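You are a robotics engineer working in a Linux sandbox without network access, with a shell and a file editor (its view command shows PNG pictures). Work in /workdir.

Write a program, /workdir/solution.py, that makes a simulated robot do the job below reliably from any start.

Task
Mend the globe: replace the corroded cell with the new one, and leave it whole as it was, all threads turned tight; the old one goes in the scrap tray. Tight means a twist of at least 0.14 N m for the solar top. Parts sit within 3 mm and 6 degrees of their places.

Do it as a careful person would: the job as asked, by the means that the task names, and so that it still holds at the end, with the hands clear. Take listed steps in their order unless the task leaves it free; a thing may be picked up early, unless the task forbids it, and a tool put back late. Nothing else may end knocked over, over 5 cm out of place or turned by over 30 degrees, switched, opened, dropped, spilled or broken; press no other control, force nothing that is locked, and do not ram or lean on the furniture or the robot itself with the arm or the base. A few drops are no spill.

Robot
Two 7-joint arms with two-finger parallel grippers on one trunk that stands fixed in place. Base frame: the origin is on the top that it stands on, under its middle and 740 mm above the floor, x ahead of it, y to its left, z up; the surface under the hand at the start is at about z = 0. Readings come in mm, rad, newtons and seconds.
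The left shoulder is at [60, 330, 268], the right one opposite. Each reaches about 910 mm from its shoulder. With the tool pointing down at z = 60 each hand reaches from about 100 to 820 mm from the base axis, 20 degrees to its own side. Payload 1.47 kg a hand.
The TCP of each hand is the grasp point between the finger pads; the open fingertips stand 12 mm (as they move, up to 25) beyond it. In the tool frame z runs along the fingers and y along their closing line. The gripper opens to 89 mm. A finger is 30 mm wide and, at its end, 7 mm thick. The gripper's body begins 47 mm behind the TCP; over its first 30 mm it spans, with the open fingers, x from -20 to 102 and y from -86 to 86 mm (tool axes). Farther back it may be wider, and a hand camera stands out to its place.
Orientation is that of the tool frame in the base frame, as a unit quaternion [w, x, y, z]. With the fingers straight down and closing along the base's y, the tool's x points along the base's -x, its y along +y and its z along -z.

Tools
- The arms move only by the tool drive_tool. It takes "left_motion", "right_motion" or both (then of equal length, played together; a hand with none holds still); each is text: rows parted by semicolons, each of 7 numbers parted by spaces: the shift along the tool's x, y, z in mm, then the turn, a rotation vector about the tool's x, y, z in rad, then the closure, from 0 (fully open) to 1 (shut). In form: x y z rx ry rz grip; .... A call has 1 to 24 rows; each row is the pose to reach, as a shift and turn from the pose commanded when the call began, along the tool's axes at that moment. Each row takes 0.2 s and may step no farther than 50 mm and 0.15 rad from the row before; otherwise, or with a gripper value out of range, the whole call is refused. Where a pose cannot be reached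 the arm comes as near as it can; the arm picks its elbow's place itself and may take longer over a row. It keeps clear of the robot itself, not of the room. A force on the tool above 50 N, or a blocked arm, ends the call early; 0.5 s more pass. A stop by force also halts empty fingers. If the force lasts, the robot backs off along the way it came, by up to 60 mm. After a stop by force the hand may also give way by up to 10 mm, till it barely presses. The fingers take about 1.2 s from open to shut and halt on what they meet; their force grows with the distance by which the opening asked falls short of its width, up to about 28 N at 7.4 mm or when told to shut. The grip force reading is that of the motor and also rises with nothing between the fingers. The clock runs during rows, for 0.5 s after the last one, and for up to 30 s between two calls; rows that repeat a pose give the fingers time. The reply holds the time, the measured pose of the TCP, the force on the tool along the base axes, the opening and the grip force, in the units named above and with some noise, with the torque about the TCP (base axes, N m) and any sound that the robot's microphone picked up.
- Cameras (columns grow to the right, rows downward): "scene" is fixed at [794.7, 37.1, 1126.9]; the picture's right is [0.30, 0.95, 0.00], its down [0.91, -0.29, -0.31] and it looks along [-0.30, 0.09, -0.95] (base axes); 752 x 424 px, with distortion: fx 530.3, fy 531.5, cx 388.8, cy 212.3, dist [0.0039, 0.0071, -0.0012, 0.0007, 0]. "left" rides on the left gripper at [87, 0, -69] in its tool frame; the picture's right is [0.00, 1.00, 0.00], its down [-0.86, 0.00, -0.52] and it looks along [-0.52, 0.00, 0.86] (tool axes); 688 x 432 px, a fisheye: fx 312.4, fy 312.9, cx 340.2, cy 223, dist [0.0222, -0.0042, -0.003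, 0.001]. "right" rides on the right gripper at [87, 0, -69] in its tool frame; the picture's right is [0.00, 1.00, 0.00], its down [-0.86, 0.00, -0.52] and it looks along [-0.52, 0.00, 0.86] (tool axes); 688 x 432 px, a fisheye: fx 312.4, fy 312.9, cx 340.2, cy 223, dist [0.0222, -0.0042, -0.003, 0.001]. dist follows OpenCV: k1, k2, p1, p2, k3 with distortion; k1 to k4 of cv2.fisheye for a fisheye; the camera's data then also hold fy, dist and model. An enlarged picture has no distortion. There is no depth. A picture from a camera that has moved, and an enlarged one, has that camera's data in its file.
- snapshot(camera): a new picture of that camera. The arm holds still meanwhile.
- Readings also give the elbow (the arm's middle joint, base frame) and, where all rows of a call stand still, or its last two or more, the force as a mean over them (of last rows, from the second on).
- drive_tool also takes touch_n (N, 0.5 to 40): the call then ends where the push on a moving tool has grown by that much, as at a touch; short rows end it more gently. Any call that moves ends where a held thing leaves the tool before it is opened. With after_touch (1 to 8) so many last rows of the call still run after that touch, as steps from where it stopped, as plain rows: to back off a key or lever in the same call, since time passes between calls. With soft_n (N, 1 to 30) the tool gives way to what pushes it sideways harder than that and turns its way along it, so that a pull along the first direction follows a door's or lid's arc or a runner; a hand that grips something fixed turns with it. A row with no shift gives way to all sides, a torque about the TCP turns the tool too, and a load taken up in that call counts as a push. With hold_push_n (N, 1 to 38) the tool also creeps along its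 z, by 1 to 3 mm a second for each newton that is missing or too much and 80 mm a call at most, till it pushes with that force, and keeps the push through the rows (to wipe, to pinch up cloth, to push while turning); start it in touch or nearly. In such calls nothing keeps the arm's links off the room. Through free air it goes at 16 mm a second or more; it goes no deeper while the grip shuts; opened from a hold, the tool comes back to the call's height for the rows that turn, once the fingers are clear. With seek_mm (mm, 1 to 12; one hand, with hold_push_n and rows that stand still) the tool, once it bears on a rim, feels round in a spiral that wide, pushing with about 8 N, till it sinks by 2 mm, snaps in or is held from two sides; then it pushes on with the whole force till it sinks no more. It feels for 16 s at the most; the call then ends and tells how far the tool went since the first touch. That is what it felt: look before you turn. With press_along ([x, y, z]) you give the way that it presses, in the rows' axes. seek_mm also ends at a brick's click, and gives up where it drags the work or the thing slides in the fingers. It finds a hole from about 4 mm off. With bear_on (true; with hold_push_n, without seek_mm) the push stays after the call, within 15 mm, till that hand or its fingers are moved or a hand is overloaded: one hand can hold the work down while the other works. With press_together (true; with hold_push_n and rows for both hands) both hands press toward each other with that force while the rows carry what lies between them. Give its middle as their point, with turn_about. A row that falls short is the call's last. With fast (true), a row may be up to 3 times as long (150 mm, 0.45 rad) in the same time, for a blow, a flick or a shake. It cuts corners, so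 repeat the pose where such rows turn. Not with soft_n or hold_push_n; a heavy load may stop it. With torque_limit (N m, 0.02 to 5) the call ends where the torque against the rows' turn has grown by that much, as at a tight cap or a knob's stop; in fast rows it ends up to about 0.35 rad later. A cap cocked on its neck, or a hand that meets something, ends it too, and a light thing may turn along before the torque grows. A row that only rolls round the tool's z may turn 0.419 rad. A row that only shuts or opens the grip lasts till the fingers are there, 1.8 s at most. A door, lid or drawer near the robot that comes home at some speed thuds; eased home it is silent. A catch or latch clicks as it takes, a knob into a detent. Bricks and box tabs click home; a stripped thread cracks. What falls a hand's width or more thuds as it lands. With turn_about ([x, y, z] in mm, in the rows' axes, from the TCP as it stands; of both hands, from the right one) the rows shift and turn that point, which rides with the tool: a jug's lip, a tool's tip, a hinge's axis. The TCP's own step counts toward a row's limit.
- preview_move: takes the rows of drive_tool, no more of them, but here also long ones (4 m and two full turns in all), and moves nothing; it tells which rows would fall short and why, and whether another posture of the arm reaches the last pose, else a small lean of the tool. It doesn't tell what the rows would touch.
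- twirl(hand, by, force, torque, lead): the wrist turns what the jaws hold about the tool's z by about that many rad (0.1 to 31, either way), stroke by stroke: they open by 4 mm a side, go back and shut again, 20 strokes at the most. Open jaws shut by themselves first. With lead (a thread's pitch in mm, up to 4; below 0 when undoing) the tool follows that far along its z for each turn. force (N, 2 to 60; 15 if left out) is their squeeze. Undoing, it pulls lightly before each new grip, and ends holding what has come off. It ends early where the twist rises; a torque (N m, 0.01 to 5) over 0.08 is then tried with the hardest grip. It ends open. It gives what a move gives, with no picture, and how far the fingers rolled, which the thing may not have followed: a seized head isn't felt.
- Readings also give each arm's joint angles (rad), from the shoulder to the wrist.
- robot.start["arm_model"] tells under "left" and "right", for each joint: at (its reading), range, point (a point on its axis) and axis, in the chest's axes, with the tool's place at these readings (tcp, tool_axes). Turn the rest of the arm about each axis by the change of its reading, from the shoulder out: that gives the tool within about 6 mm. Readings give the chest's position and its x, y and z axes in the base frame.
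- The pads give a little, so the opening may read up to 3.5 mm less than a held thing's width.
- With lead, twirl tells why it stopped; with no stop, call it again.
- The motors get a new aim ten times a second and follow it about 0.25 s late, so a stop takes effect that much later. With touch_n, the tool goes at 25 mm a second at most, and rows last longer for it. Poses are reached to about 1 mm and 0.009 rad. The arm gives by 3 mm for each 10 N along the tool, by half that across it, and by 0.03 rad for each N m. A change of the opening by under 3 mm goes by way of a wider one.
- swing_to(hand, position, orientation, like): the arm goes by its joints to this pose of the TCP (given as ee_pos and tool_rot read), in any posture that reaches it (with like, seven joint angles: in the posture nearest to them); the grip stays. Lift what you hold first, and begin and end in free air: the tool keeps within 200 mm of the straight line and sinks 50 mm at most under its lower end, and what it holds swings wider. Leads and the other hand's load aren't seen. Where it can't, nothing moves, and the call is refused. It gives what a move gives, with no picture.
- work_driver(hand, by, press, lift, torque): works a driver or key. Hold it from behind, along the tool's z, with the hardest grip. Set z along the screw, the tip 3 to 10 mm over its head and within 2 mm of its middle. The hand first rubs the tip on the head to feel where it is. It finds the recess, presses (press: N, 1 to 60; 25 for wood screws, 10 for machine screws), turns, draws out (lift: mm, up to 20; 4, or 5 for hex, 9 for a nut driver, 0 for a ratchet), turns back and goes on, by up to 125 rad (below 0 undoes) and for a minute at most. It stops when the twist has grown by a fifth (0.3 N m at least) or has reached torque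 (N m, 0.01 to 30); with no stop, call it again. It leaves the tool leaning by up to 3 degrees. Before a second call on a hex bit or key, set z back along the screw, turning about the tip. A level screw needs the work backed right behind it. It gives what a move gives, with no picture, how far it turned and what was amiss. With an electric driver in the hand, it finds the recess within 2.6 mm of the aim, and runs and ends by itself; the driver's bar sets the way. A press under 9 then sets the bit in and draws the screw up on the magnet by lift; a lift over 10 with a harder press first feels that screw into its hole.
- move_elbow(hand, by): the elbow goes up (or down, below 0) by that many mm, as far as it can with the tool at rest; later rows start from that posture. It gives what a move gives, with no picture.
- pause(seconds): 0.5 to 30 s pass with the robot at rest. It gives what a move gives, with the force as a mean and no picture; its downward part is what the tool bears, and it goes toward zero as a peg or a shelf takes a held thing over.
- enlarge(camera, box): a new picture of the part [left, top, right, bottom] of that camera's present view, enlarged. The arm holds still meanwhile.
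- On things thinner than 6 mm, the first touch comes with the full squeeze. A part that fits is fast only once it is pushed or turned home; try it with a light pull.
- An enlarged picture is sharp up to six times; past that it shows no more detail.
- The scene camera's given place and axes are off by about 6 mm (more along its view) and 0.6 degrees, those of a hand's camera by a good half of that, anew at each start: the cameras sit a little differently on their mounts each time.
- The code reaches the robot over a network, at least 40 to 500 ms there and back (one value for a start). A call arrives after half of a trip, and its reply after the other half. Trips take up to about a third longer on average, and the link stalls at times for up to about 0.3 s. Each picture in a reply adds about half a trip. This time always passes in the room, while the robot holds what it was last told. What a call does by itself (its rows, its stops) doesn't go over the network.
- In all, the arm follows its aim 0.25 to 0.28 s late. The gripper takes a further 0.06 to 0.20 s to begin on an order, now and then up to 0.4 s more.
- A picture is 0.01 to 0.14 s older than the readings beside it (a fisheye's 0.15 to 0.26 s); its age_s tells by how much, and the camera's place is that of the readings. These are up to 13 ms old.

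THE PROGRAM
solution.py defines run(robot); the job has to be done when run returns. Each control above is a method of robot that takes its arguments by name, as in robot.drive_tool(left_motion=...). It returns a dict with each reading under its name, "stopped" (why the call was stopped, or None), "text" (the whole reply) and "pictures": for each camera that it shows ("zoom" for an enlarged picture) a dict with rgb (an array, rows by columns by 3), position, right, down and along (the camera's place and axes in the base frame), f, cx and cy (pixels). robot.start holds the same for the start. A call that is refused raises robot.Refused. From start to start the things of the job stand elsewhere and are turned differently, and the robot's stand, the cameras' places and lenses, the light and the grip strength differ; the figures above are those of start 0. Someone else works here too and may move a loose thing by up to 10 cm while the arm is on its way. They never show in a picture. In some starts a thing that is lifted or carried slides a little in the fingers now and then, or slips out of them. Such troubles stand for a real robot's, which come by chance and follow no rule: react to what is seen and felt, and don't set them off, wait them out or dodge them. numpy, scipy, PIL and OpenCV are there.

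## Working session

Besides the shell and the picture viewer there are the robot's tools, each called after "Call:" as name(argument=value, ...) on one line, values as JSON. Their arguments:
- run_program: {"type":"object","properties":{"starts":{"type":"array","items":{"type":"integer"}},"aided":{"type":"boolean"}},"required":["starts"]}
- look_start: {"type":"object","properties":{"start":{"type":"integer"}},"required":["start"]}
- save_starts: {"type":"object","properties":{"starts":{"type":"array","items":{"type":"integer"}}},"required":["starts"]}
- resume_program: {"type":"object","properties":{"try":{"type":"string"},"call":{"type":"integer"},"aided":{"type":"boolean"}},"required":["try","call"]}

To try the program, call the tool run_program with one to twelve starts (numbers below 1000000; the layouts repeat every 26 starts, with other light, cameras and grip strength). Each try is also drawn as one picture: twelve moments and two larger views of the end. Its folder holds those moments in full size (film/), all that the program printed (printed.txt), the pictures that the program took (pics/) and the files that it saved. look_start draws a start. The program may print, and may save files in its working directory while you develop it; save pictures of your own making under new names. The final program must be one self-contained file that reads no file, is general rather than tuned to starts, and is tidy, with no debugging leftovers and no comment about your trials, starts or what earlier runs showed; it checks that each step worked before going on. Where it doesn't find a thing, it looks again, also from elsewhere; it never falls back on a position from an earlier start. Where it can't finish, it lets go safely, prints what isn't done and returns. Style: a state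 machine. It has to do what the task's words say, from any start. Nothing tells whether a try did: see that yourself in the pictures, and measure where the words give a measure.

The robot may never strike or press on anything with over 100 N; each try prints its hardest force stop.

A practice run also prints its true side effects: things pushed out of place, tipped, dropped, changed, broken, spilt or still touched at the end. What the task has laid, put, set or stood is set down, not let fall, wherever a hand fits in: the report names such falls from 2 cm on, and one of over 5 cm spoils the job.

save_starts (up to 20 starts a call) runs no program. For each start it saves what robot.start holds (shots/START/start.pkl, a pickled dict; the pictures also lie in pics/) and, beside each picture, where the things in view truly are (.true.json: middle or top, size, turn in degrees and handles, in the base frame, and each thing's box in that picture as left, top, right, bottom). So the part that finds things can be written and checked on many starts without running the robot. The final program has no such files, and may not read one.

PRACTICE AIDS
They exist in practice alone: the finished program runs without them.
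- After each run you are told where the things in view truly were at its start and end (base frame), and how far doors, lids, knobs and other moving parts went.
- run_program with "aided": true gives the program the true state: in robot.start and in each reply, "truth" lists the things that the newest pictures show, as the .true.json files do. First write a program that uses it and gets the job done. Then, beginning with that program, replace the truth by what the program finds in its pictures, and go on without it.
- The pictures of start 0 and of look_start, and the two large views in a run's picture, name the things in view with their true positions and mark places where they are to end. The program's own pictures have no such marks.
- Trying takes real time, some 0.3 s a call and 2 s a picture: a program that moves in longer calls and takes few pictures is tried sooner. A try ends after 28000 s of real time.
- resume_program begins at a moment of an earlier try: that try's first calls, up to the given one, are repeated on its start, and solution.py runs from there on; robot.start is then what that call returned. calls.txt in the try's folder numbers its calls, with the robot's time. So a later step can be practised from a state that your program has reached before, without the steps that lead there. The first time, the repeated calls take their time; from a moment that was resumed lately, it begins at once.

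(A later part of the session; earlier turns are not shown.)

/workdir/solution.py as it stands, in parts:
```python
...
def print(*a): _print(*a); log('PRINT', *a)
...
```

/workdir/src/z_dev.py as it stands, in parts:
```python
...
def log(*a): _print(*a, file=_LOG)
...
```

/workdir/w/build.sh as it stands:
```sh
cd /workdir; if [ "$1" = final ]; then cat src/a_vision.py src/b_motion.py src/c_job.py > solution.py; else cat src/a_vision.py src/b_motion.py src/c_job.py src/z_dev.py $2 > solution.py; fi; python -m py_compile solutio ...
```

```bash
cd /workdir && for d in runs/034_*; do echo "== $d: $(grep '^\[torque\]' $d/log.txt | tail -3 | awk '{printf "%.3f ", $3}') | $(grep END $d/log.txt) | $(grep -c regrip_top $d/log.txt) regrips"; cat $d/printed.txt | cut -c1-200; done; awk 'length > 120 {print FILENAME": "FNR}' src/a_vision.py src/b_motion.py src/c_job.py; python -m pyflakes solution.py 2>&1 | head
```

```text
== runs/034_start139: 0.180 0.195 0.222  | END 513.0 cpu 24.148745066 | 4 regrips
The globe is mended: new cell in, cap clicked home, top tight, old cell in the tray.
== runs/034_start140: 0.215 0.208 0.358  | END 492.8 cpu 23.306759606 | 4 regrips
The globe is mended: new cell in, cap clicked home, top tight, old cell in the tray.
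== runs/034_start141: 0.160 0.195 0.222  | END 461.1 cpu 24.632124539 | 4 regrips
The globe is mended: new cell in, cap clicked home, top tight, old cell in the tray.
== runs/034_start142: 0.140 0.180 0.222  | END 531.4 cpu 25.2105024 | 4 regrips
scrap_old_cell: the corroded cell slipped out of the hand
The globe is mended: new cell in, cap clicked home, top tight, old cell in the tray.
== runs/034_start143: 0.210 0.198 0.585  | END 594.3 cpu 28.879953106 | 4 regrips
The globe is mended: new cell in, cap clicked home, top tight, old cell in the tray.
== runs/034_start145: 0.210 0.183 0.510  | END 565.9 cpu 31.508696421 | 4 regrips
The globe is mended: new cell in, cap clicked home, top tight, old cell in the tray.
== runs/034_start146: 0.213 0.217 0.235  | END 540.2 cpu 26.578449653 | 4 regrips
The globe is mended: new cell in, cap clicked home, top tight, old cell in the tray.
== runs/034_start147: 0.185 0.217 0.240  | END 535.4 cpu 24.783219478 | 4 regrips
The globe is mended: new cell in, cap clicked home, top tight, old cell in the tray.
== runs/034_start148: 0.205 0.212 0.307  | END 560.5 cpu 29.642161603 | 4 regrips
The globe is mended: new cell in, cap clicked home, top tight, old cell in the tray.
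== runs/034_start149: 0.195 0.220 0.463  | END 561.2 cpu 23.769052163 | 4 regrips
The globe is mended: new cell in, cap clicked home, top tight, old cell in the tray.
== runs/034_start150: 0.145 0.190 0.242  | END 452.2 cpu 24.104234087 | 4 regrips
The globe is mended: new cell in, cap clicked home, top tight, old cell in the tray.
== runs/034_start151: 0.170 0.207 0.225  | END 559.2 cpu 23.425059682 | 4 regrips
The globe is mended: new cell in, cap clicked home, top tight, old cell in the tray.
python3.13: No module named pyflakes
```

```bash
cd /workdir && sh w/build.sh final && python - <<'E'
import ast,re,collections
src=open('solution.py').read(); t=ast.parse(src)
defs=set()
for n in ast.walk(t):
    if isinstance(n,(ast.FunctionDef,ast.ClassDef)): defs.add(n.name)
    if isinstance(n,ast.Import): defs|={a.asname or a.name for a in n.names}
    if isinstance(n,ast.ImportFrom): defs|={a.asname or a.name for a in n.names}
for n in t.body:
    if isinstance(n,ast.Assign):
        for x in ast.walk(n.targets[0]):
            if isinstance(x,ast.Name): defs.add(x.id)
for d in sorted(defs):
    if len(re.findall(r'\b'+re.escape(d)+r'\b',src))<2: print('unused',d)
for f in ast.walk(t):
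    if isinstance(f,ast.FunctionDef):
        st={x.id for x in ast.walk(f) if isinstance(x,ast.Name) and isinstance(x.ctx,ast.Store)}|{a.arg for a in f.args.args}
        ld={x.id for x in ast.walk(f) if isinstance(x,ast.Name) and isinstance(x.ctx,ast.Load)}
        u=st-ld-{'_','self'}
        if u: print(f.name,u)
print(re.findall(r'open\(|truth|pickle|TODO|debug',src))
E
cp solution.py w/final_035.py
```

```text
1542 solution.py
[]
```

Call:
run_program(starts=[152,153,154,155,156,157,158,159,160,161,163,164])

```text
start 152: the program ran to its end; ended at 516 s after 323 calls; force stops 0; side effects: none; picture: runs/035_start152/film.png
truly, at the start (base frame, mm): globe lantern middle [442.0, 32.0, 72.0], turned 26.0 degrees; new cell middle [627.0, -70.0, 25.0], turned -47.0 degrees; solar top middle [442.0, 32.0, 156.0], turned 26.0 degrees; scrap tray top [240.0, -113.0, 4.0], turned 0.0 degrees; scrap tray middle [240.0, -113.0, 14.0], turned 0.0 degrees
truly, at the end (base frame, mm): globe lantern middle [444.0, 34.0, 72.0], turned 23.0 degrees; solar top middle [444.0, 34.0, 156.0], turned 4.0 degrees; corroded cell middle [239.0, -114.0, 29.0], turned 26.0 degrees; scrap tray top [240.0, -112.0, 4.0], turned 0.0 degrees
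The globe is mended: new cell in, cap clicked home, top tight, old cell in the tray.

start 153: the program ran to its end; ended at 452 s after 303 calls; force stops 0; side effects: none; picture: runs/035_start153/film.png
truly, at the start (base frame, mm): globe lantern middle [328.0, 92.0, 72.0], turned 26.0 degrees; new cell middle [527.0, 142.0, 25.0], turned 173.0 degrees; solar top middle [328.0, 92.0, 156.0], turned 26.0 degrees; scrap tray top [108.0, -95.0, 4.0], turned 48.0 degrees; cell board middle [456.0, 215.0, 12.0], turned 54.0 degrees; globe lantern leaflet middle [339.0, 475.0, 133.0], turned 56.0 degrees
truly, at the end (base frame, mm): globe lantern middle [328.0, 93.0, 72.0], turned 26.0 degrees; new cell middle [327.0, 93.0, 139.0], turned 179.0 degrees; solar top middle [328.0, 93.0, 156.0], turned -44.0 degrees; corroded cell middle [108.0, -97.0, 29.0], turned -44.0 degrees; scrap tray top [108.0, -95.0, 4.0], turned 48.0 degrees; globe lantern leaflet middle [339.0, 475.0, 133.0], turned 56.0 degrees; cell board middle [456.0, 215.0, 12.0], turned 54.0 degrees
The globe is mended: new cell in, cap clicked home, top tight, old cell in the tray.

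start 154: the program ran to its end; ended at 569 s after 329 calls; force stops 0; side effects: none; picture: runs/035_start154/film.png
truly, at the start (base frame, mm): globe lantern middle [486.0, 16.0, 72.0], turned -11.0 degrees; new cell middle [705.0, -102.0, 33.0], turned -8.0 degrees; solar top middle [486.0, 16.0, 156.0], turned -11.0 degrees; scrap tray top [276.0, -88.0, 4.0], turned 1.0 degrees; scrap tray middle [276.0, -88.0, 14.0], turned 1.0 degrees
truly, at the end (base frame, mm): globe lantern middle [487.0, 15.0, 72.0], turned -12.0 degrees; solar top middle [487.0, 15.0, 156.0], turned -30.0 degrees; corroded cell middle [275.0, -87.0, 29.0], turned -51.0 degrees; scrap tray top [276.0, -88.0, 4.0], turned 1.0 degrees
The globe is mended: new cell in, cap clicked home, top tight, old cell in the tray.

start 155: the program ran to its end; ended at 482 s after 315 calls; force stops 0; side effects: none; picture: runs/035_start155/film.png
truly, at the start (base frame, mm): globe lantern middle [246.0, 41.0, 72.0], turned 58.0 degrees; new cell middle [386.0, 193.0, 33.0], turned 39.0 degrees; solar top middle [246.0, 41.0, 156.0], turned 58.0 degrees; scrap tray top [84.0, -124.0, 4.0], turned 19.0 degrees; cell board middle [387.0, 231.0, 12.0], turned 40.0 degrees; globe lantern leaflet middle [336.0, 478.0, 133.0], turned 41.0 degrees; scrap tray middle [84.0, -124.0, 14.0], turned 19.0 degrees
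truly, at the end (base frame, mm): globe lantern middle [248.0, 41.0, 72.0], turned 58.0 degrees; new cell middle [248.0, 42.0, 139.0], turned 23.0 degrees; solar top middle [248.0, 41.0, 156.0], turned 18.0 degrees; corroded cell middle [84.0, -128.0, 29.0], turned 56.0 degrees; scrap tray top [84.0, -124.0, 4.0], turned 19.0 degrees; globe lantern leaflet middle [336.0, 478.0, 133.0], turned 41.0 degrees; cell board middle [387.0, 231.0, 12.0], turned 40.0 degrees
The globe is mended: new cell in, cap clicked home, top tight, old cell in the tray.

start 156: the program ran to its end; ended at 553 s after 352 calls; force stops 0; side effects: none; picture: runs/035_start156/film.png
truly, at the start (base frame, mm): globe lantern middle [304.0, 105.0, 72.0], turned 70.0 degrees; new cell middle [600.0, 191.0, 25.0], turned 35.0 degrees; solar top middle [304.0, 105.0, 156.0], turned 70.0 degrees; scrap tray top [212.0, -86.0, 4.0], turned 68.0 degrees; scrap tray middle [212.0, -86.0, 14.0], turned 68.0 degrees; cell board middle [427.0, 244.0, 12.0], turned 77.0 degrees; globe lantern leaflet middle [428.0, 511.0, 133.0], turned 46.0 degrees
truly, at the end (base frame, mm): globe lantern middle [311.0, 110.0, 72.0], turned 78.0 degrees; solar top middle [311.0, 110.0, 156.0], turned -4.0 degrees; corroded cell middle [214.0, -84.0, 29.0], turned 66.0 degrees; scrap tray top [212.0, -86.0, 4.0], turned 68.0 degrees; globe lantern leaflet middle [428.0, 511.0, 133.0], turned 46.0 degrees; cell board middle [427.0, 244.0, 12.0], turned 77.0 degrees
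The globe is mended: new cell in, cap clicked home, top tight, old cell in the tray.

start 157: the program ran to its end; ended at 538 s after 331 calls; force stops 0; side effects: none; picture: runs/035_start157/film.png
truly, at the start (base frame, mm): globe lantern middle [256.0, 100.0, 72.0], turned 70.0 degrees; new cell middle [358.0, 215.0, 25.0], turned -3.0 degrees; solar top middle [256.0, 100.0, 156.0], turned 70.0 degrees; scrap tray top [143.0, -63.0, 4.0], turned 60.0 degrees; globe lantern leaflet middle [322.0, 526.0, 133.0], turned 59.0 degrees; cell board middle [471.0, 239.0, 12.0], turned 32.0 degrees; scrap tray middle [143.0, -63.0, 14.0], turned 60.0 degrees
truly, at the end (base frame, mm): globe lantern middle [257.0, 99.0, 72.0], turned 70.0 degrees; solar top middle [257.0, 99.0, 156.0], turned -54.0 degrees; corroded cell middle [143.0, -63.0, 29.0], turned 55.0 degrees; scrap tray top [143.0, -63.0, 4.0], turned 60.0 degrees; globe lantern leaflet middle [322.0, 526.0, 133.0], turned 59.0 degrees; cell board middle [471.0, 239.0, 12.0], turned 32.0 degrees
The globe is mended: new cell in, cap clicked home, top tight, old cell in the tray.

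start 158: the program ran to its end; ended at 539 s after 326 calls; force stops 0; side effects: none; picture: runs/035_start158/film.png
truly, at the start (base frame, mm): globe lantern middle [454.0, 111.0, 72.0], turned 61.0 degrees; new cell middle [315.0, 222.0, 25.0], turned 38.0 degrees; solar top middle [454.0, 111.0, 156.0], turned 61.0 degrees; scrap tray top [191.0, 26.0, 4.0], turned 37.0 degrees; globe lantern leaflet middle [390.0, 531.0, 133.0], turned 56.0 degrees; cell board middle [533.0, 311.0, 12.0], turned 29.0 degrees
truly, at the end (base frame, mm): globe lantern middle [456.0, 112.0, 72.0], turned 59.0 degrees; solar top middle [456.0, 112.0, 156.0], turned 34.0 degrees; corroded cell middle [192.0, 25.0, 29.0], turned -22.0 degrees; scrap tray top [191.0, 25.0, 4.0], turned 37.0 degrees; globe lantern leaflet middle [390.0, 531.0, 133.0], turned 56.0 degrees; cell board middle [533.0, 311.0, 12.0], turned 29.0 degrees
The globe is mended: new cell in, cap clicked home, top tight, old cell in the tray.

start 159: the program ran to its end; ended at 554 s after 361 calls; force stops 0; side effects: none; picture: runs/035_start159/film.png
truly, at the start (base frame, mm): globe lantern middle [307.0, -13.0, 72.0], turned 33.0 degrees; new cell middle [176.0, 88.0, 25.0], turned -97.0 degrees; solar top middle [307.0, -13.0, 156.0], turned 33.0 degrees; scrap tray top [105.0, -108.0, 4.0], turned 63.0 degrees; cell board middle [424.0, 138.0, 12.0], turned 45.0 degrees; globe lantern leaflet middle [377.0, 407.0, 133.0], turned 45.0 degrees
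truly, at the end (base frame, mm): globe lantern middle [306.0, -13.0, 72.0], turned 33.0 degrees; new cell middle [307.0, -12.0, 139.0], turned -37.0 degrees; contact cap middle [306.0, -13.0, 157.0], turned -66.0 degrees; solar top middle [306.0, -13.0, 156.0], turned -42.0 degrees; corroded cell middle [104.0, -110.0, 29.0], turned 63.0 degrees; scrap tray top [105.0, -108.0, 4.0], turned 63.0 degrees; globe lantern leaflet middle [377.0, 407.0, 133.0], turned 45.0 degrees
The globe is mended: new cell in, cap clicked home, top tight, old cell in the tray.

start 160: the program ran to its end; ended at 551 s after 356 calls; force stops 0; side effects: none; picture: runs/035_start160/film.png
truly, at the start (base frame, mm): globe lantern middle [354.0, 65.0, 72.0], turned 0.0 degrees; new cell middle [441.0, 323.0, 25.0], turned -74.0 degrees; solar top middle [354.0, 65.0, 156.0], turned 0.0 degrees; scrap tray top [148.0, -64.0, 4.0], turned 53.0 degrees; globe lantern leaflet middle [389.0, 498.0, 133.0], turned 39.0 degrees; cell board middle [464.0, 214.0, 12.0], turned 35.0 degrees
truly, at the end (base frame, mm): globe lantern middle [354.0, 64.0, 72.0], turned 0.0 degrees; solar top middle [354.0, 64.0, 156.0], turned -51.0 degrees; corroded cell middle [149.0, -64.0, 29.0], turned 4.0 degrees; scrap tray top [148.0, -64.0, 4.0], turned 53.0 degrees; globe lantern leaflet middle [389.0, 498.0, 133.0], turned 39.0 degrees
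The globe is mended: new cell in, cap clicked home, top tight, old cell in the tray.

start 161: the program ran to its end; ended at 589 s after 336 calls; force stops 0; side effects: none; picture: runs/035_start161/film.png
truly, at the start (base frame, mm): globe lantern middle [359.0, 51.0, 72.0], turned 21.0 degrees; new cell middle [403.0, 214.0, 25.0], turned 83.0 degrees; solar top middle [359.0, 51.0, 156.0], turned 21.0 degrees; scrap tray top [171.0, -63.0, 4.0], turned 50.0 degrees; globe lantern leaflet middle [384.0, 474.0, 133.0], turned 46.0 degrees
truly, at the end (base frame, mm): globe lantern middle [359.0, 52.0, 72.0], turned 21.0 degrees; new cell middle [359.0, 52.0, 139.0], turned 83.0 degrees; solar top middle [359.0, 52.0, 156.0], turned -4.0 degrees; corroded cell middle [171.0, -64.0, 29.0], turned 34.0 degrees; scrap tray top [171.0, -63.0, 4.0], turned 50.0 degrees; globe lantern leaflet middle [384.0, 474.0, 133.0], turned 46.0 degrees
The globe is mended: new cell in, cap clicked home, top tight, old cell in the tray.

start 163: the program ran to its end; ended at 541 s after 361 calls; force stops 0; side effects: none; picture: runs/035_start163/film.png
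truly, at the start (base frame, mm): globe lantern middle [245.0, -48.0, 72.0], turned -43.0 degrees; new cell middle [228.0, -190.0, 25.0], turned 167.0 degrees; solar top middle [245.0, -48.0, 156.0], turned -43.0 degrees; scrap tray top [181.0, 169.0, 4.0], turned -107.0 degrees; globe lantern leaflet middle [442.0, -434.0, 133.0], turned -88.0 degrees; cell board middle [201.0, -343.0, 12.0], turned -74.0 degrees
truly, at the end (base frame, mm): globe lantern middle [244.0, -49.0, 72.0], turned -42.0 degrees; new cell middle [245.0, -49.0, 139.0], turned -103.0 degrees; contact cap middle [244.0, -49.0, 157.0], turned -3.0 degrees; solar top middle [244.0, -49.0, 156.0], turned -21.0 degrees; corroded cell middle [179.0, 167.0, 29.0], turned -37.0 degrees; scrap tray top [181.0, 169.0, 4.0], turned -107.0 degrees; globe lantern leaflet middle [442.0, -434.0, 133.0], turned -88.0 degrees; cell board middle [201.0, -343.0, 12.0], turned -74.0 degrees
The globe is mended: new cell in, cap clicked home, top tight, old cell in the tray.

start 164: the program ran to its end; ended at 521 s after 342 calls; force stops 0; side effects: none; picture: runs/035_start164/film.png
truly, at the start (base frame, mm): globe lantern middle [160.0, -26.0, 72.0], turned -145.0 degrees; new cell middle [197.0, -219.0, 33.0], turned 113.0 degrees; solar top middle [160.0, -26.0, 156.0], turned -145.0 degrees; scrap tray top [231.0, 217.0, 4.0], turned -62.0 degrees; globe lantern leaflet middle [434.0, -307.0, 133.0], turned -85.0 degrees; cell board middle [231.0, -218.0, 12.0], turned -94.0 degrees
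truly, at the end (base frame, mm): globe lantern middle [160.0, -25.0, 72.0], turned -146.0 degrees; new cell middle [160.0, -25.0, 139.0], turned -164.0 degrees; solar top middle [160.0, -25.0, 156.0], turned -113.0 degrees; corroded cell middle [232.0, 217.0, 29.0], turned -111.0 degrees; scrap tray top [231.0, 217.0, 4.0], turned -62.0 degrees; globe lantern leaflet middle [434.0, -307.0, 133.0], turned -85.0 degrees; scrap tray middle [231.0, 217.0, 14.0], turned -62.0 degrees; cell board middle [231.0, -218.0, 12.0], turned -94.0 degrees
The globe is mended: new cell in, cap clicked home, top tight, old cell in the tray.
```

View /workdir/runs/035_start156/film.png

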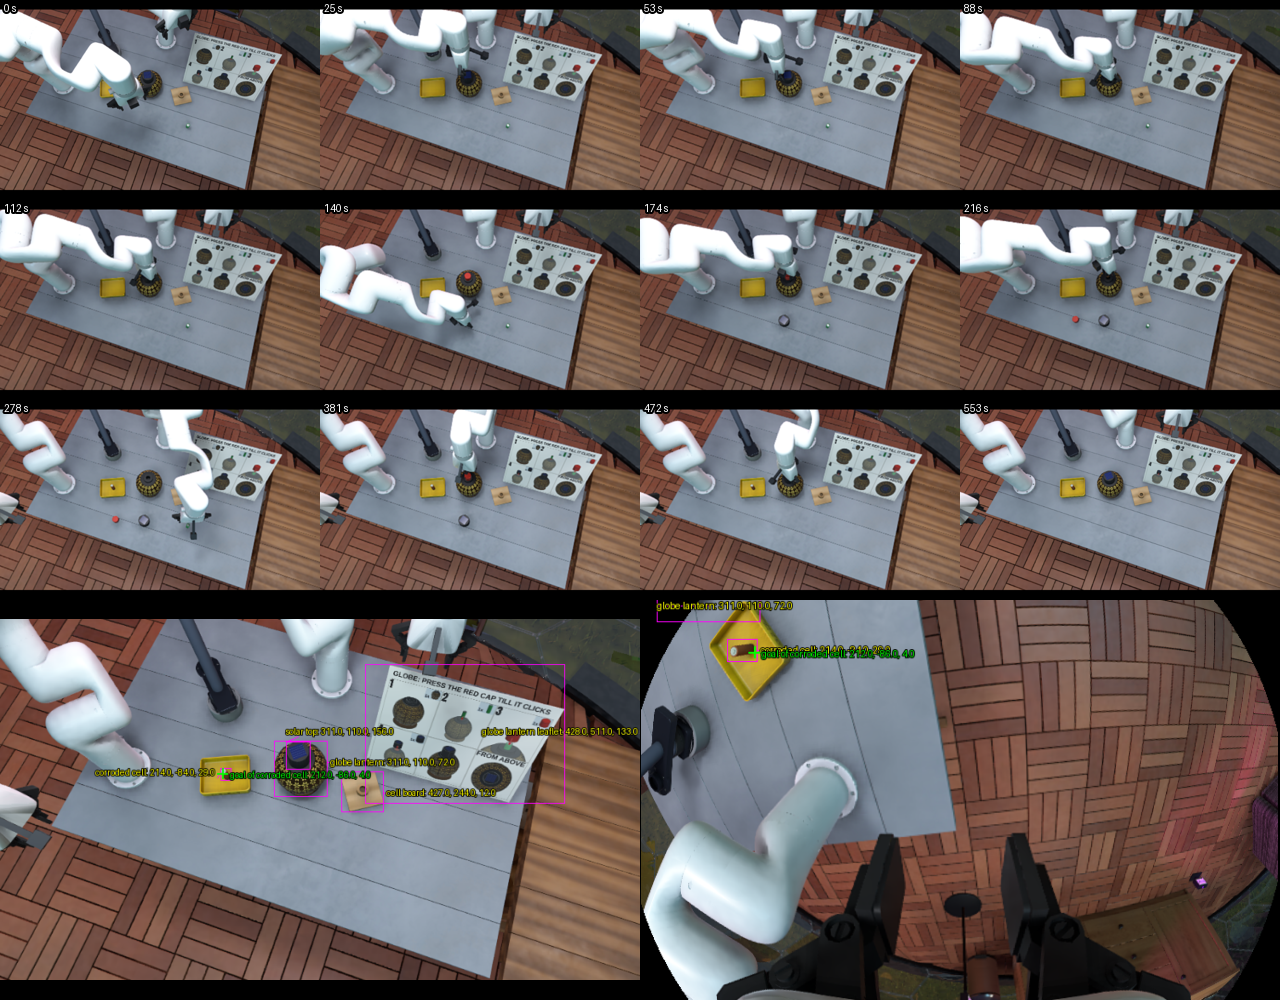

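```bash
cd /workdir && ls runs/035_start156 runs/034_start139; for s in 139 143; do echo "== $s"; awk '/^\[insert\] 138.5/{f=1} f' runs/034_start$s/log.txt | grep -e '^\[roll' -e '^\[torque' -e '^\[regrip' -e '^\[insert' -e screw_down | sed 's/ ez=[0-9]*//' | cut -c1-150; done
```

```text
runs/034_start139:
calls.txt
film
film.png
log.txt
looks.pkl
pics
printed.txt
solution.py

runs/035_start156:
calls.txt
film
film.png
pics
printed.txt
solution.py
== 139
[insert] 138.5 2.2 -> None t=422.1 l p=[376.2 149.3 167.9] b=2.20 F=[-0.2 -2.1 -0.6] Mz=0.0 w=57.3 
[roll] 2.8 0.28 -> False t=425.1 l p=[375.8 150.2 165.4] b=-0.60 F=[-3.3  1.   4.2] Mz=0.02 w=57.3 
[torque] -> 0.0175 t=428.8 l p=[375.9 150.1 165.4] b=-0.61 F=[-2.6 -0.2  4. ] Mz=0.0 w=57.3 
[roll] 1.0932707908102053 0.28 -> False t=430.4 l p=[376.7 150.2 164.9] b=-1.70 F=[-1.   1.3  4.4] Mz=-0.01 w=57.3 
[torque] -> -0.030000000000000002 t=434.1 l p=[376.8 150.2 164.9] b=-1.70 F=[-1.4  1.5  5.1] Mz=-0.05 w=57.3 
[roll] -2.8 0.4 -> False t=440.1 l p=[376.  150.4 163.9] b=1.10 F=[-0.9  0.3  0. ] Mz=0.03 w=83.3 
[roll] -1.0991101427399146 0.4 -> False t=441.5 l p=[376.1 150.9 164. ] b=2.20 F=[-0.2 -0.7 -0.7] Mz=-0.01 w=83.3 
[regrip_top] 2.2 -> None t=446.4 l p=[376.4 149.9 164.9] b=2.20 F=[-0.2  0.8 -0.3] Mz=0.03 w=56.3 
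[roll] 2.8 0.28 -> False t=449.2 l p=[376.6 149.5 163.6] b=-0.60 F=[-2.2  1.4  5.5] Mz=0.02 w=56.3 
[torque] -> 0.0275 t=453.0 l p=[376.6 149.5 163.5] b=-0.60 F=[-1.6  0.1  4.6] Mz=0.03 w=56.3 
[roll] 1.0982027204784846 0.12 -> False t=455.8 l p=[376.1 149.5 163.1] b=-1.69 F=[-2.5  0.9  4.5] Mz=-0.01 w=56.3 
[torque] -> 0.035 t=459.5 l p=[376.2 149.5 163. ] b=-1.69 F=[-2.1  0.7  4. ] Mz=0.05 w=56.3 
[roll] -2.8 0.4 -> False t=465.8 l p=[375.9 149.8 162.2] b=1.11 F=[-0.2  0.   1. ] Mz=0.02 w=83.3 
[roll] -1.0912209723999013 0.4 -> False t=467.2 l p=[375.9 150.  162.1] b=2.19 F=[0.  0.3 0.7] Mz=0.01 w=83.3 
[regrip_top] 2.2 -> None t=474.5 l p=[376.4 149.2 163.3] b=2.19 F=[-1.   0.2  2.8] Mz=0.0 w=57.2 
[roll] 2.8 0.12 -> True t=478.2 l p=[376.  149.6 162.6] b=0.61 F=[-1.3 -0.4  1.2] Mz=-0.09 w=57.2 
[roll] 0.06 0.02 -> False t=479.6 l p=[376.  149.3 162.6] b=0.56 F=[-5.2  2.9 11. ] Mz=0.13 w=57.2 
[torque] -> 0.135 t=483.3 l p=[376.  149.3 162.6] b=0.56 F=[-5.3  3.6 11.7] Mz=0.14 w=57.2 
[roll] 0.06 0.02 -> False t=484.7 l p=[376.  149.3 162.6] b=0.51 F=[-5.   2.3  9.7] Mz=0.2 w=57.2 
[torque] -> 0.18 t=488.4 l p=[376.1 149.3 162.5] b=0.50 F=[-5.3  2.4  9.5] Mz=0.19 w=57.2 
[roll] 0.06 0.02 -> False t=489.8 l p=[376.1 149.3 162.5] b=0.45 F=[-5.4  1.7  8.7] Mz=0.23 w=57.2 
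[torque] -> 0.195 t=493.5 l p=[376.1 149.3 162.4] b=0.45 F=[-4.6  2.4  9.8] Mz=0.15 w=57.2 
[roll] 0.06 0.02 -> False t=494.9 l p=[376.1 149.3 162.4] b=0.39 F=[-4.6  1.1  9.4] Mz=0.25 w=57.2 
[torque] -> 0.22249999999999998 t=498.7 l p=[376.2 149.3 162.4] b=0.39 F=[-4.4  2.5  9. ] Mz=0.21 w=57.2 
[screw_down] -> True t=498.7 l p=[376.2 149.3 162.4] b=0.39 F=[-4.4  2.5  9. ] Mz=0.21 w=57.2 
== 143
[insert] 138.5 2.2 -> None t=478.5 r p=[317.1  27.2 166.8] b=2.20 F=[ 1.8 -2.9  0.2] Mz=-0.03 w=58.2 
[roll] 2.8 0.28 -> False t=481.4 r p=[316.5  27.4 165.8] b=-0.60 F=[ 1.5 -2.6  1.4] Mz=-0.02 w=58.2 
[torque] -> 0.0 t=485.3 r p=[316.5  27.4 165.7] b=-0.60 F=[ 1.8 -2.6  2.4] Mz=-0.01 w=58.2 
[roll] 1.1033625492237453 0.28 -> False t=486.9 r p=[316.8  27.8 165. ] b=-1.71 F=[ 1.2 -3.8  5.3] Mz=0.02 w=58.2 
[torque] -> 0.01 t=490.8 r p=[316.8  27.8 165. ] b=-1.71 F=[ 0.7 -5.   5.3] Mz=0.0 w=58.2 
[roll] -2.8 0.4 -> False t=496.9 r p=[315.6  27.9 165.1] b=1.10 F=[-0.1 -0.2  0. ] Mz=0.01 w=82.9 
[roll] -1.1029128222859519 0.4 -> False t=498.3 r p=[315.6  27.7 164.9] b=2.20 F=[-0.2  0.9  0.2] Mz=0.0 w=82.9 
[regrip_top] 2.2 -> None t=503.4 r p=[316.1  27.5 165.1] b=2.20 F=[-0.8 -0.4 -0.2] Mz=-0.03 w=57.8 
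[roll] 2.8 0.28 -> False t=506.2 r p=[317.3  27.6 163.7] b=-0.60 F=[ 1.1 -0.7  3.4] Mz=0.02 w=57.8 
[torque] -> -0.0075 t=510.1 r p=[317.3  27.6 163.7] b=-0.61 F=[0.8 0.3 4.5] Mz=-0.04 w=57.8 
[roll] 1.0947127251554534 0.12 -> False t=512.9 r p=[317.2  27.1 163.2] b=-1.70 F=[2.  0.5 4. ] Mz=-0.03 w=57.8 
[torque] -> -0.015000000000000001 t=516.9 r p=[317.1  27.1 163.2] b=-1.70 F=[2.2 1.2 4.1] Mz=-0.01 w=57.8 
[roll] -2.8 0.4 -> False t=523.2 r p=[315.9  27.5 161.6] b=1.11 F=[ 0.9  0.  -0.8] Mz=-0.03 w=82.9 
[roll] -1.0901615802511544 0.4 -> False t=524.6 r p=[315.7  27.5 162.4] b=2.20 F=[0.1 0.2 0.5] Mz=0.03 w=82.9 
[regrip_top] 2.2 -> None t=533.4 r p=[315.1  27.4 162.8] b=2.19 F=[-0.5 -0.4 -0.2] Mz=-0.02 w=57.8 
[roll] 2.8 0.12 -> True t=536.7 r p=[316.4  28.6 162.2] b=0.90 F=[0.5 1.5 1.3] Mz=-0.06 w=57.8 
[roll] 0.06 0.02 -> False t=538.1 r p=[316.5  28.7 162.2] b=0.85 F=[-3.4 -4.9 11.3] Mz=0.19 w=57.8 
[torque] -> 0.12749999999999997 t=542.1 r p=[316.6  28.8 162.2] b=0.85 F=[-3.  -3.3 11.7] Mz=0.08 w=57.8 
[roll] 0.06 0.02 -> False t=543.5 r p=[316.6  28.8 162.1] b=0.79 F=[-2.3 -3.9  8.5] Mz=0.16 w=57.8 
[torque] -> 0.125 t=547.5 r p=[316.6  28.9 162.1] b=0.79 F=[-2.2 -3.1  8.3] Mz=0.1 w=57.8 
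[roll] 0.06 0.02 -> False t=548.9 r p=[316.7  28.9 162.1] b=0.73 F=[-3.2 -4.1  9. ] Mz=0.13 w=57.8 
[torque] -> 0.1625 t=552.8 r p=[316.7  29.  162.1] b=0.73 F=[-3.5 -3.6  9.5] Mz=0.16 w=57.8 
[roll] 0.06 0.02 -> False t=554.2 r p=[316.8  29.  162.1] b=0.67 F=[-0.5 -2.4  8.3] Mz=0.25 w=57.8 
[torque] -> 0.2025 t=558.0 r p=[316.8  29.  162. ] b=0.67 F=[-0.8 -1.6  9.4] Mz=0.16 w=57.8 
[roll] 0.06 0.02 -> False t=559.4 r p=[316.8  29.  162. ] b=0.61 F=[-0.5 -0.8  7.2] Mz=0.27 w=57.8 
[torque] -> 0.21999999999999997 t=563.3 r p=[316.8  29.  162. ] b=0.61 F=[-1.1 -1.2  7.4] Mz=0.2 w=57.8 
[roll] 0.06 0.02 -> False t=564.7 r p=[316.9  29.  162. ] b=0.55 F=[-1.2 -3.  10.9] Mz=0.23 w=57.8 
[torque] -> 0.21000000000000002 t=568.6 r p=[316.9  29.  162. ] b=0.55 F=[-2.  -2.6 10.6] Mz=0.19 w=57.8 
[roll] 0.06 0.02 -> False t=570.0 r p=[317.2  29.9 161.7] b=0.49 F=[-1.2 -1.7 10.1] Mz=0.26 w=57.2 
[torque] -> 0.1975 t=573.9 r p=[317.3  29.9 161.7] b=0.49 F=[-0.6 -2.7  9.4] Mz=0.14 w=57.2 
[roll] 0.06 0.02 -> False t=575.3 r p=[317.3  30.7 161.6] b=0.44 F=[1.4 1.7 8.9] Mz=0.67 w=56.7 
[torque] -> 0.585 t=579.2 r p=[317.3  30.7 161.6] b=0.44 F=[0.5 1.6 9.2] Mz=0.53 w=56.7 
[screw_down] -> True t=579.2 r p=[317.3  30.7 161.6] b=0.44 F=[0.5 1.6 9.2] Mz=0.53 w=56.7 
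```

```bash
cd /workdir && python - <<'E'
import glob,re
for d in sorted(glob.glob('runs/03[34]_*')):
    L=open(d+'/log.txt').read().split('\n')
    i=max(k for k,l in enumerate(L) if l.startswith('[insert] 138.5'))
    b=float(re.search(r' b=(\S+)',L[i]).group(1)); z0=re.search(r'p=\[\s*\S+\s+\S+\s+(\S+?)\s*\]',L[i]).group(1); turn=0; first=None; tq=[]
    for l in L[i+1:]:
        m=re.search(r' b=(\S+)',l)
        if not m: continue
        nb=float(m.group(1))
        if l.startswith('[roll]') and float(l.split()[1])>0: turn+=b-nb
        if l.startswith('[torque]'):
            t=float(l.split()[2])
            if t>0.1 and first is None: first=turn
            if t>0.1: tq.append(round(t,2))
        b=nb
        if l.startswith('[screw_down]'): z1=re.search(r'p=\[\s*\S+\s+\S+\s+(\S+?)\s*\]',l).group(1); break
    print(d[5:],'first',round(first,2),'total',round(turn,2),'z',z0,z1,tq)
E
```

```text
033_start136 first 9.78 total 10.07 z 173. 164.1 [0.13, 0.16, 0.18, 0.21, 0.2, 0.24]
033_start138 first 9.16 total 9.33 z 166.7 161.4 [0.14, 0.15, 0.18, 0.23]
033_start144 first 9.15 total 9.44 z 166.7 163.3 [0.11, 0.14, 0.2, 0.2, 0.22]
033_start162 first 9.14 total 9.5 z 167.3 164.2 [0.12, 0.17, 0.18, 0.2, 0.21, 0.21, 0.34]
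033_start170 first 9.17 total 9.47 z 166.6 160.9 [0.14, 0.17, 0.18, 0.2, 0.2, 0.23]
033_start188 first 9.16 total 9.33 z 167. 163.1 [0.12, 0.17, 0.18, 0.22]
034_start139 first 9.41 total 9.57 z 167.9 162.4 [0.14, 0.18, 0.2, 0.22]
034_start140 first 9.13 total 9.47 z 166.5 162.2 [0.14, 0.15, 0.15, 0.2, 0.21, 0.21, 0.36]
034_start141 first 9.15 total 9.39 z 167. 162.2 [0.15, 0.13, 0.16, 0.2, 0.22]
034_start142 first 9.15 total 9.32 z 167.3 163.7 [0.12, 0.14, 0.18, 0.22]
034_start143 first 9.14 total 9.55 z 166.8 161.6 [0.13, 0.12, 0.16, 0.2, 0.22, 0.21, 0.2, 0.58]
034_start145 first 9.22 total 9.57 z 166.6 161.7 [0.12, 0.15, 0.15, 0.14, 0.21, 0.18, 0.51]
034_start146 first 9.16 total 9.39 z 166.6 162. [0.14, 0.16, 0.21, 0.22, 0.23]
034_start147 first 9.14 total 9.37 z 167.2 162.9 [0.14, 0.14, 0.19, 0.22, 0.24]
034_start148 first 9.13 total 9.42 z 171.4 164.6 [0.11, 0.14, 0.18, 0.21, 0.21, 0.31]
034_start149 first 9.07 total 9.41 z 166.5 161.7 [0.11, 0.15, 0.15, 0.19, 0.2, 0.22, 0.46]
034_start150 first 9.44 total 9.62 z 168.7 164.4 [0.11, 0.15, 0.19, 0.24]
034_start151 first 9.16 total 9.32 z 167.1 162.9 [0.13, 0.17, 0.21, 0.22]
```

Call:
run_program(starts=[200,201,202,203,204,205,206,207,208,209,210,211])

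```text
start 200: the program ran to its end; ended at 532 s after 338 calls; force stops 0; side effects: none; picture: runs/036_start200/film.png
truly, at the start (base frame, mm): globe lantern middle [453.0, -30.0, 72.0], turned 43.0 degrees; new cell middle [617.0, 125.0, 25.0], turned -17.0 degrees; solar top middle [453.0, -30.0, 156.0], turned 43.0 degrees; scrap tray top [226.0, -74.0, 4.0], turned 65.0 degrees; scrap tray middle [226.0, -74.0, 14.0], turned 65.0 degrees; cell board middle [543.0, 254.0, 12.0], turned 17.0 degrees
truly, at the end (base frame, mm): globe lantern middle [453.0, -29.0, 72.0], turned 43.0 degrees; contact cap middle [453.0, -29.0, 157.0], turned -65.0 degrees; solar top middle [453.0, -29.0, 156.0], turned -36.0 degrees; corroded cell middle [227.0, -75.0, 29.0], turned 62.0 degrees; scrap tray top [226.0, -74.0, 4.0], turned 65.0 degrees; globe lantern leaflet middle [495.0, 515.0, 133.0], turned 53.0 degrees
The globe is mended: new cell in, cap clicked home, top tight, old cell in the tray.

start 201: the program ran to its end; ended at 466 s after 321 calls; force stops 0; side effects: none; picture: runs/036_start201/film.png
truly, at the start (base frame, mm): globe lantern middle [358.0, 172.0, 72.0], turned 48.0 degrees; new cell middle [415.0, 22.0, 25.0], turned 175.0 degrees; solar top middle [358.0, 172.0, 156.0], turned 48.0 degrees; scrap tray top [229.0, -24.0, 4.0], turned 69.0 degrees; globe lantern leaflet middle [485.0, 513.0, 133.0], turned 42.0 degrees; scrap tray middle [229.0, -24.0, 14.0], turned 69.0 degrees; cell board middle [587.0, 208.0, 12.0], turned 27.0 degrees
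truly, at the end (base frame, mm): globe lantern middle [359.0, 171.0, 72.0], turned 48.0 degrees; solar top middle [359.0, 171.0, 156.0], turned 2.0 degrees; corroded cell middle [229.0, -22.0, 29.0], turned 5.0 degrees; scrap tray top [229.0, -24.0, 4.0], turned 69.0 degrees; globe lantern leaflet middle [485.0, 513.0, 133.0], turned 42.0 degrees
The globe is mended: new cell in, cap clicked home, top tight, old cell in the tray.

start 202: the program ran to its end; ended at 513 s after 334 calls; force stops 0; side effects: none; picture: runs/036_start202/film.png
truly, at the start (base frame, mm): globe lantern middle [312.0, 44.0, 72.0], turned -12.0 degrees; new cell middle [350.0, 187.0, 25.0], turned -72.0 degrees; solar top middle [312.0, 44.0, 156.0], turned -12.0 degrees; scrap tray top [144.0, -76.0, 4.0], turned 58.0 degrees; cell board middle [507.0, 204.0, 12.0], turned 74.0 degrees; globe lantern leaflet middle [356.0, 483.0, 133.0], turned 52.0 degrees
truly, at the end (base frame, mm): globe lantern middle [312.0, 45.0, 72.0], turned -12.0 degrees; new cell middle [312.0, 45.0, 139.0], turned -76.0 degrees; solar top middle [312.0, 45.0, 156.0], turned -60.0 degrees; corroded cell middle [144.0, -74.0, 29.0], turned -23.0 degrees; scrap tray top [144.0, -76.0, 4.0], turned 58.0 degrees; globe lantern leaflet middle [356.0, 483.0, 133.0], turned 52.0 degrees
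The globe is mended: new cell in, cap clicked home, top tight, old cell in the tray.

start 203: the program ran to its end; ended at 545 s after 303 calls; force stops 0; side effects: none; picture: runs/036_start203/film.png
truly, at the start (base frame, mm): globe lantern middle [508.0, -191.0, 72.0], turned -36.0 degrees; new cell middle [560.0, -29.0, 25.0], turned -180.0 degrees; solar top middle [508.0, -191.0, 156.0], turned -36.0 degrees; scrap tray top [277.0, -27.0, 4.0], turned -33.0 degrees; scrap tray middle [277.0, -27.0, 14.0], turned -33.0 degrees
truly, at the end (base frame, mm): globe lantern middle [509.0, -191.0, 72.0], turned -36.0 degrees; solar top middle [509.0, -191.0, 156.0], turned -60.0 degrees; corroded cell middle [278.0, -27.0, 29.0], turned -29.0 degrees; scrap tray top [277.0, -27.0, 4.0], turned -33.0 degrees
The globe is mended: new cell in, cap clicked home, top tight, old cell in the tray.

start 204: the program ran to its end; ended at 514 s after 326 calls; force stops 0; side effects: none; picture: runs/036_start204/film.png
truly, at the start (base frame, mm): globe lantern middle [442.0, 32.0, 72.0], turned 26.0 degrees; new cell middle [627.0, -70.0, 25.0], turned -47.0 degrees; solar top middle [442.0, 32.0, 156.0], turned 26.0 degrees; scrap tray top [240.0, -113.0, 4.0], turned 0.0 degrees; scrap tray middle [240.0, -113.0, 14.0], turned 0.0 degrees
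truly, at the end (base frame, mm): globe lantern middle [443.0, 31.0, 72.0], turned 26.0 degrees; solar top middle [443.0, 31.0, 156.0], turned 3.0 degrees; corroded cell middle [244.0, -113.0, 29.0], turned -2.0 degrees; scrap tray top [240.0, -112.0, 4.0], turned 0.0 degrees
The globe is mended: new cell in, cap clicked home, top tight, old cell in the tray.

start 205: the program ran to its end; ended at 610 s after 310 calls; force stops 0; side effects: none; picture: runs/036_start205/film.png
truly, at the start (base frame, mm): globe lantern middle [328.0, 92.0, 72.0], turned 26.0 degrees; new cell middle [527.0, 142.0, 25.0], turned 173.0 degrees; solar top middle [328.0, 92.0, 156.0], turned 26.0 degrees; scrap tray top [108.0, -95.0, 4.0], turned 48.0 degrees; globe lantern leaflet middle [339.0, 475.0, 133.0], turned 56.0 degrees; cell board middle [456.0, 215.0, 12.0], turned 54.0 degrees
truly, at the end (base frame, mm): globe lantern middle [327.0, 95.0, 72.0], turned 24.0 degrees; new cell middle [326.0, 96.0, 139.0], turned -178.0 degrees; solar top middle [327.0, 95.0, 156.0], turned -135.0 degrees; corroded cell middle [107.0, -96.0, 29.0], turned 48.0 degrees; scrap tray top [108.0, -95.0, 4.0], turned 48.0 degrees; globe lantern leaflet middle [339.0, 475.0, 133.0], turned 56.0 degrees; cell board middle [456.0, 215.0, 12.0], turned 54.0 degrees
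The globe is mended: new cell in, cap clicked home, top tight, old cell in the tray.

start 206: the program ran to its end; ended at 615 s after 333 calls; force stops 0; side effects: none; picture: runs/036_start206/film.png
truly, at the start (base frame, mm): globe lantern middle [486.0, 16.0, 72.0], turned -11.0 degrees; new cell middle [705.0, -102.0, 33.0], turned -8.0 degrees; solar top middle [486.0, 16.0, 156.0], turned -11.0 degrees; scrap tray top [276.0, -88.0, 4.0], turned 1.0 degrees; scrap tray middle [276.0, -88.0, 14.0], turned 1.0 degrees
truly, at the end (base frame, mm): globe lantern middle [487.0, 16.0, 72.0], turned -11.0 degrees; solar top middle [487.0, 16.0, 156.0], turned -31.0 degrees; corroded cell middle [276.0, -85.0, 29.0], turned -45.0 degrees; scrap tray top [276.0, -88.0, 4.0], turned 1.0 degrees
The globe is mended: new cell in, cap clicked home, top tight, old cell in the tray.

start 207: the program ran to its end; ended at 593 s after 332 calls; force stops 0; side effects: none; picture: runs/036_start207/film.png
truly, at the start (base frame, mm): globe lantern middle [246.0, 41.0, 72.0], turned 58.0 degrees; new cell middle [386.0, 192.0, 33.0], turned 39.0 degrees; solar top middle [246.0, 41.0, 156.0], turned 58.0 degrees; scrap tray top [84.0, -125.0, 4.0], turned 19.0 degrees; cell board middle [387.0, 231.0, 12.0], turned 40.0 degrees; globe lantern leaflet middle [337.0, 477.0, 133.0], turned 41.0 degrees
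truly, at the end (base frame, mm): globe lantern middle [249.0, 42.0, 72.0], turned 60.0 degrees; new cell middle [249.0, 42.0, 139.0], turned 36.0 degrees; solar top middle [249.0, 42.0, 156.0], turned 12.0 degrees; corroded cell middle [86.0, -125.0, 29.0], turned 45.0 degrees; scrap tray top [84.0, -124.0, 4.0], turned 19.0 degrees; globe lantern leaflet middle [337.0, 477.0, 133.0], turned 41.0 degrees; cell board middle [387.0, 231.0, 12.0], turned 40.0 degrees
The globe is mended: new cell in, cap clicked home, top tight, old cell in the tray.

start 208: the program ran to its end; ended at 670 s after 346 calls; force stops 0; side effects: none; picture: runs/036_start208/film.png
truly, at the start (base frame, mm): globe lantern middle [304.0, 105.0, 72.0], turned 70.0 degrees; new cell middle [600.0, 191.0, 25.0], turned 35.0 degrees; solar top middle [304.0, 105.0, 156.0], turned 70.0 degrees; scrap tray top [212.0, -86.0, 4.0], turned 68.0 degrees; globe lantern leaflet middle [428.0, 511.0, 133.0], turned 46.0 degrees; cell board middle [427.0, 244.0, 12.0], turned 76.0 degrees
truly, at the end (base frame, mm): globe lantern middle [303.0, 104.0, 72.0], turned 69.0 degrees; solar top middle [303.0, 104.0, 156.0], turned -41.0 degrees; corroded cell middle [212.0, -86.0, 29.0], turned 64.0 degrees; scrap tray top [212.0, -86.0, 4.0], turned 68.0 degrees; globe lantern leaflet middle [428.0, 511.0, 133.0], turned 46.0 degrees; cell board middle [427.0, 244.0, 12.0], turned 76.0 degrees
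The globe is mended: new cell in, cap clicked home, top tight, old cell in the tray.

start 209: the program ran to its end; ended at 486 s after 314 calls; force stops 0; side effects: none; picture: runs/036_start209/film.png
truly, at the start (base frame, mm): globe lantern middle [256.0, 100.0, 72.0], turned 70.0 degrees; new cell middle [358.0, 215.0, 25.0], turned -3.0 degrees; solar top middle [256.0, 100.0, 156.0], turned 70.0 degrees; scrap tray top [143.0, -63.0, 4.0], turned 60.0 degrees; globe lantern leaflet middle [322.0, 526.0, 133.0], turned 59.0 degrees; cell board middle [471.0, 239.0, 12.0], turned 32.0 degrees
truly, at the end (base frame, mm): globe lantern middle [257.0, 99.0, 72.0], turned 70.0 degrees; solar top middle [257.0, 99.0, 156.0], turned 46.0 degrees; corroded cell middle [142.0, -65.0, 29.0], turned 78.0 degrees; scrap tray top [143.0, -63.0, 4.0], turned 60.0 degrees; globe lantern leaflet middle [322.0, 526.0, 133.0], turned 59.0 degrees; cell board middle [471.0, 239.0, 12.0], turned 32.0 degrees
The globe is mended: new cell in, cap clicked home, top tight, old cell in the tray.

start 210: the program ran to its end; ended at 548 s after 319 calls; force stops 0; side effects: none; picture: runs/036_start210/film.png
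truly, at the start (base frame, mm): globe lantern middle [454.0, 111.0, 72.0], turned 61.0 degrees; new cell middle [315.0, 222.0, 25.0], turned 38.0 degrees; solar top middle [454.0, 111.0, 156.0], turned 61.0 degrees; scrap tray top [191.0, 25.0, 4.0], turned 37.0 degrees
truly, at the end (base frame, mm): globe lantern middle [454.0, 110.0, 72.0], turned 60.0 degrees; solar top middle [454.0, 110.0, 156.0], turned -68.0 degrees; corroded cell middle [191.0, 23.0, 29.0], turned 10.0 degrees; scrap tray top [191.0, 25.0, 4.0], turned 37.0 degrees; globe lantern leaflet middle [390.0, 531.0, 133.0], turned 56.0 degrees; cell board middle [533.0, 310.0, 12.0], turned 29.0 degrees
The globe is mended: new cell in, cap clicked home, top tight, old cell in the tray.

start 211: the program ran to its end; ended at 535 s after 356 calls; force stops 0; side effects: none; picture: runs/036_start211/film.png
truly, at the start (base frame, mm): globe lantern middle [307.0, -13.0, 72.0], turned 33.0 degrees; new cell middle [176.0, 88.0, 25.0], turned -97.0 degrees; solar top middle [307.0, -13.0, 156.0], turned 33.0 degrees; scrap tray top [105.0, -108.0, 4.0], turned 63.0 degrees; cell board middle [424.0, 138.0, 12.0], turned 45.0 degrees; globe lantern leaflet middle [377.0, 407.0, 133.0], turned 45.0 degrees
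truly, at the end (base frame, mm): globe lantern middle [307.0, -12.0, 72.0], turned 32.0 degrees; new cell middle [306.0, -12.0, 139.0], turned 39.0 degrees; contact cap middle [307.0, -12.0, 157.0], turned -38.0 degrees; solar top middle [307.0, -12.0, 156.0], turned -14.0 degrees; corroded cell middle [104.0, -108.0, 29.0], turned 37.0 degrees; scrap tray top [105.0, -108.0, 4.0], turned 63.0 degrees; globe lantern leaflet middle [377.0, 407.0, 133.0], turned 45.0 degrees
The globe is mended: new cell in, cap clicked home, top tight, old cell in the tray.
```

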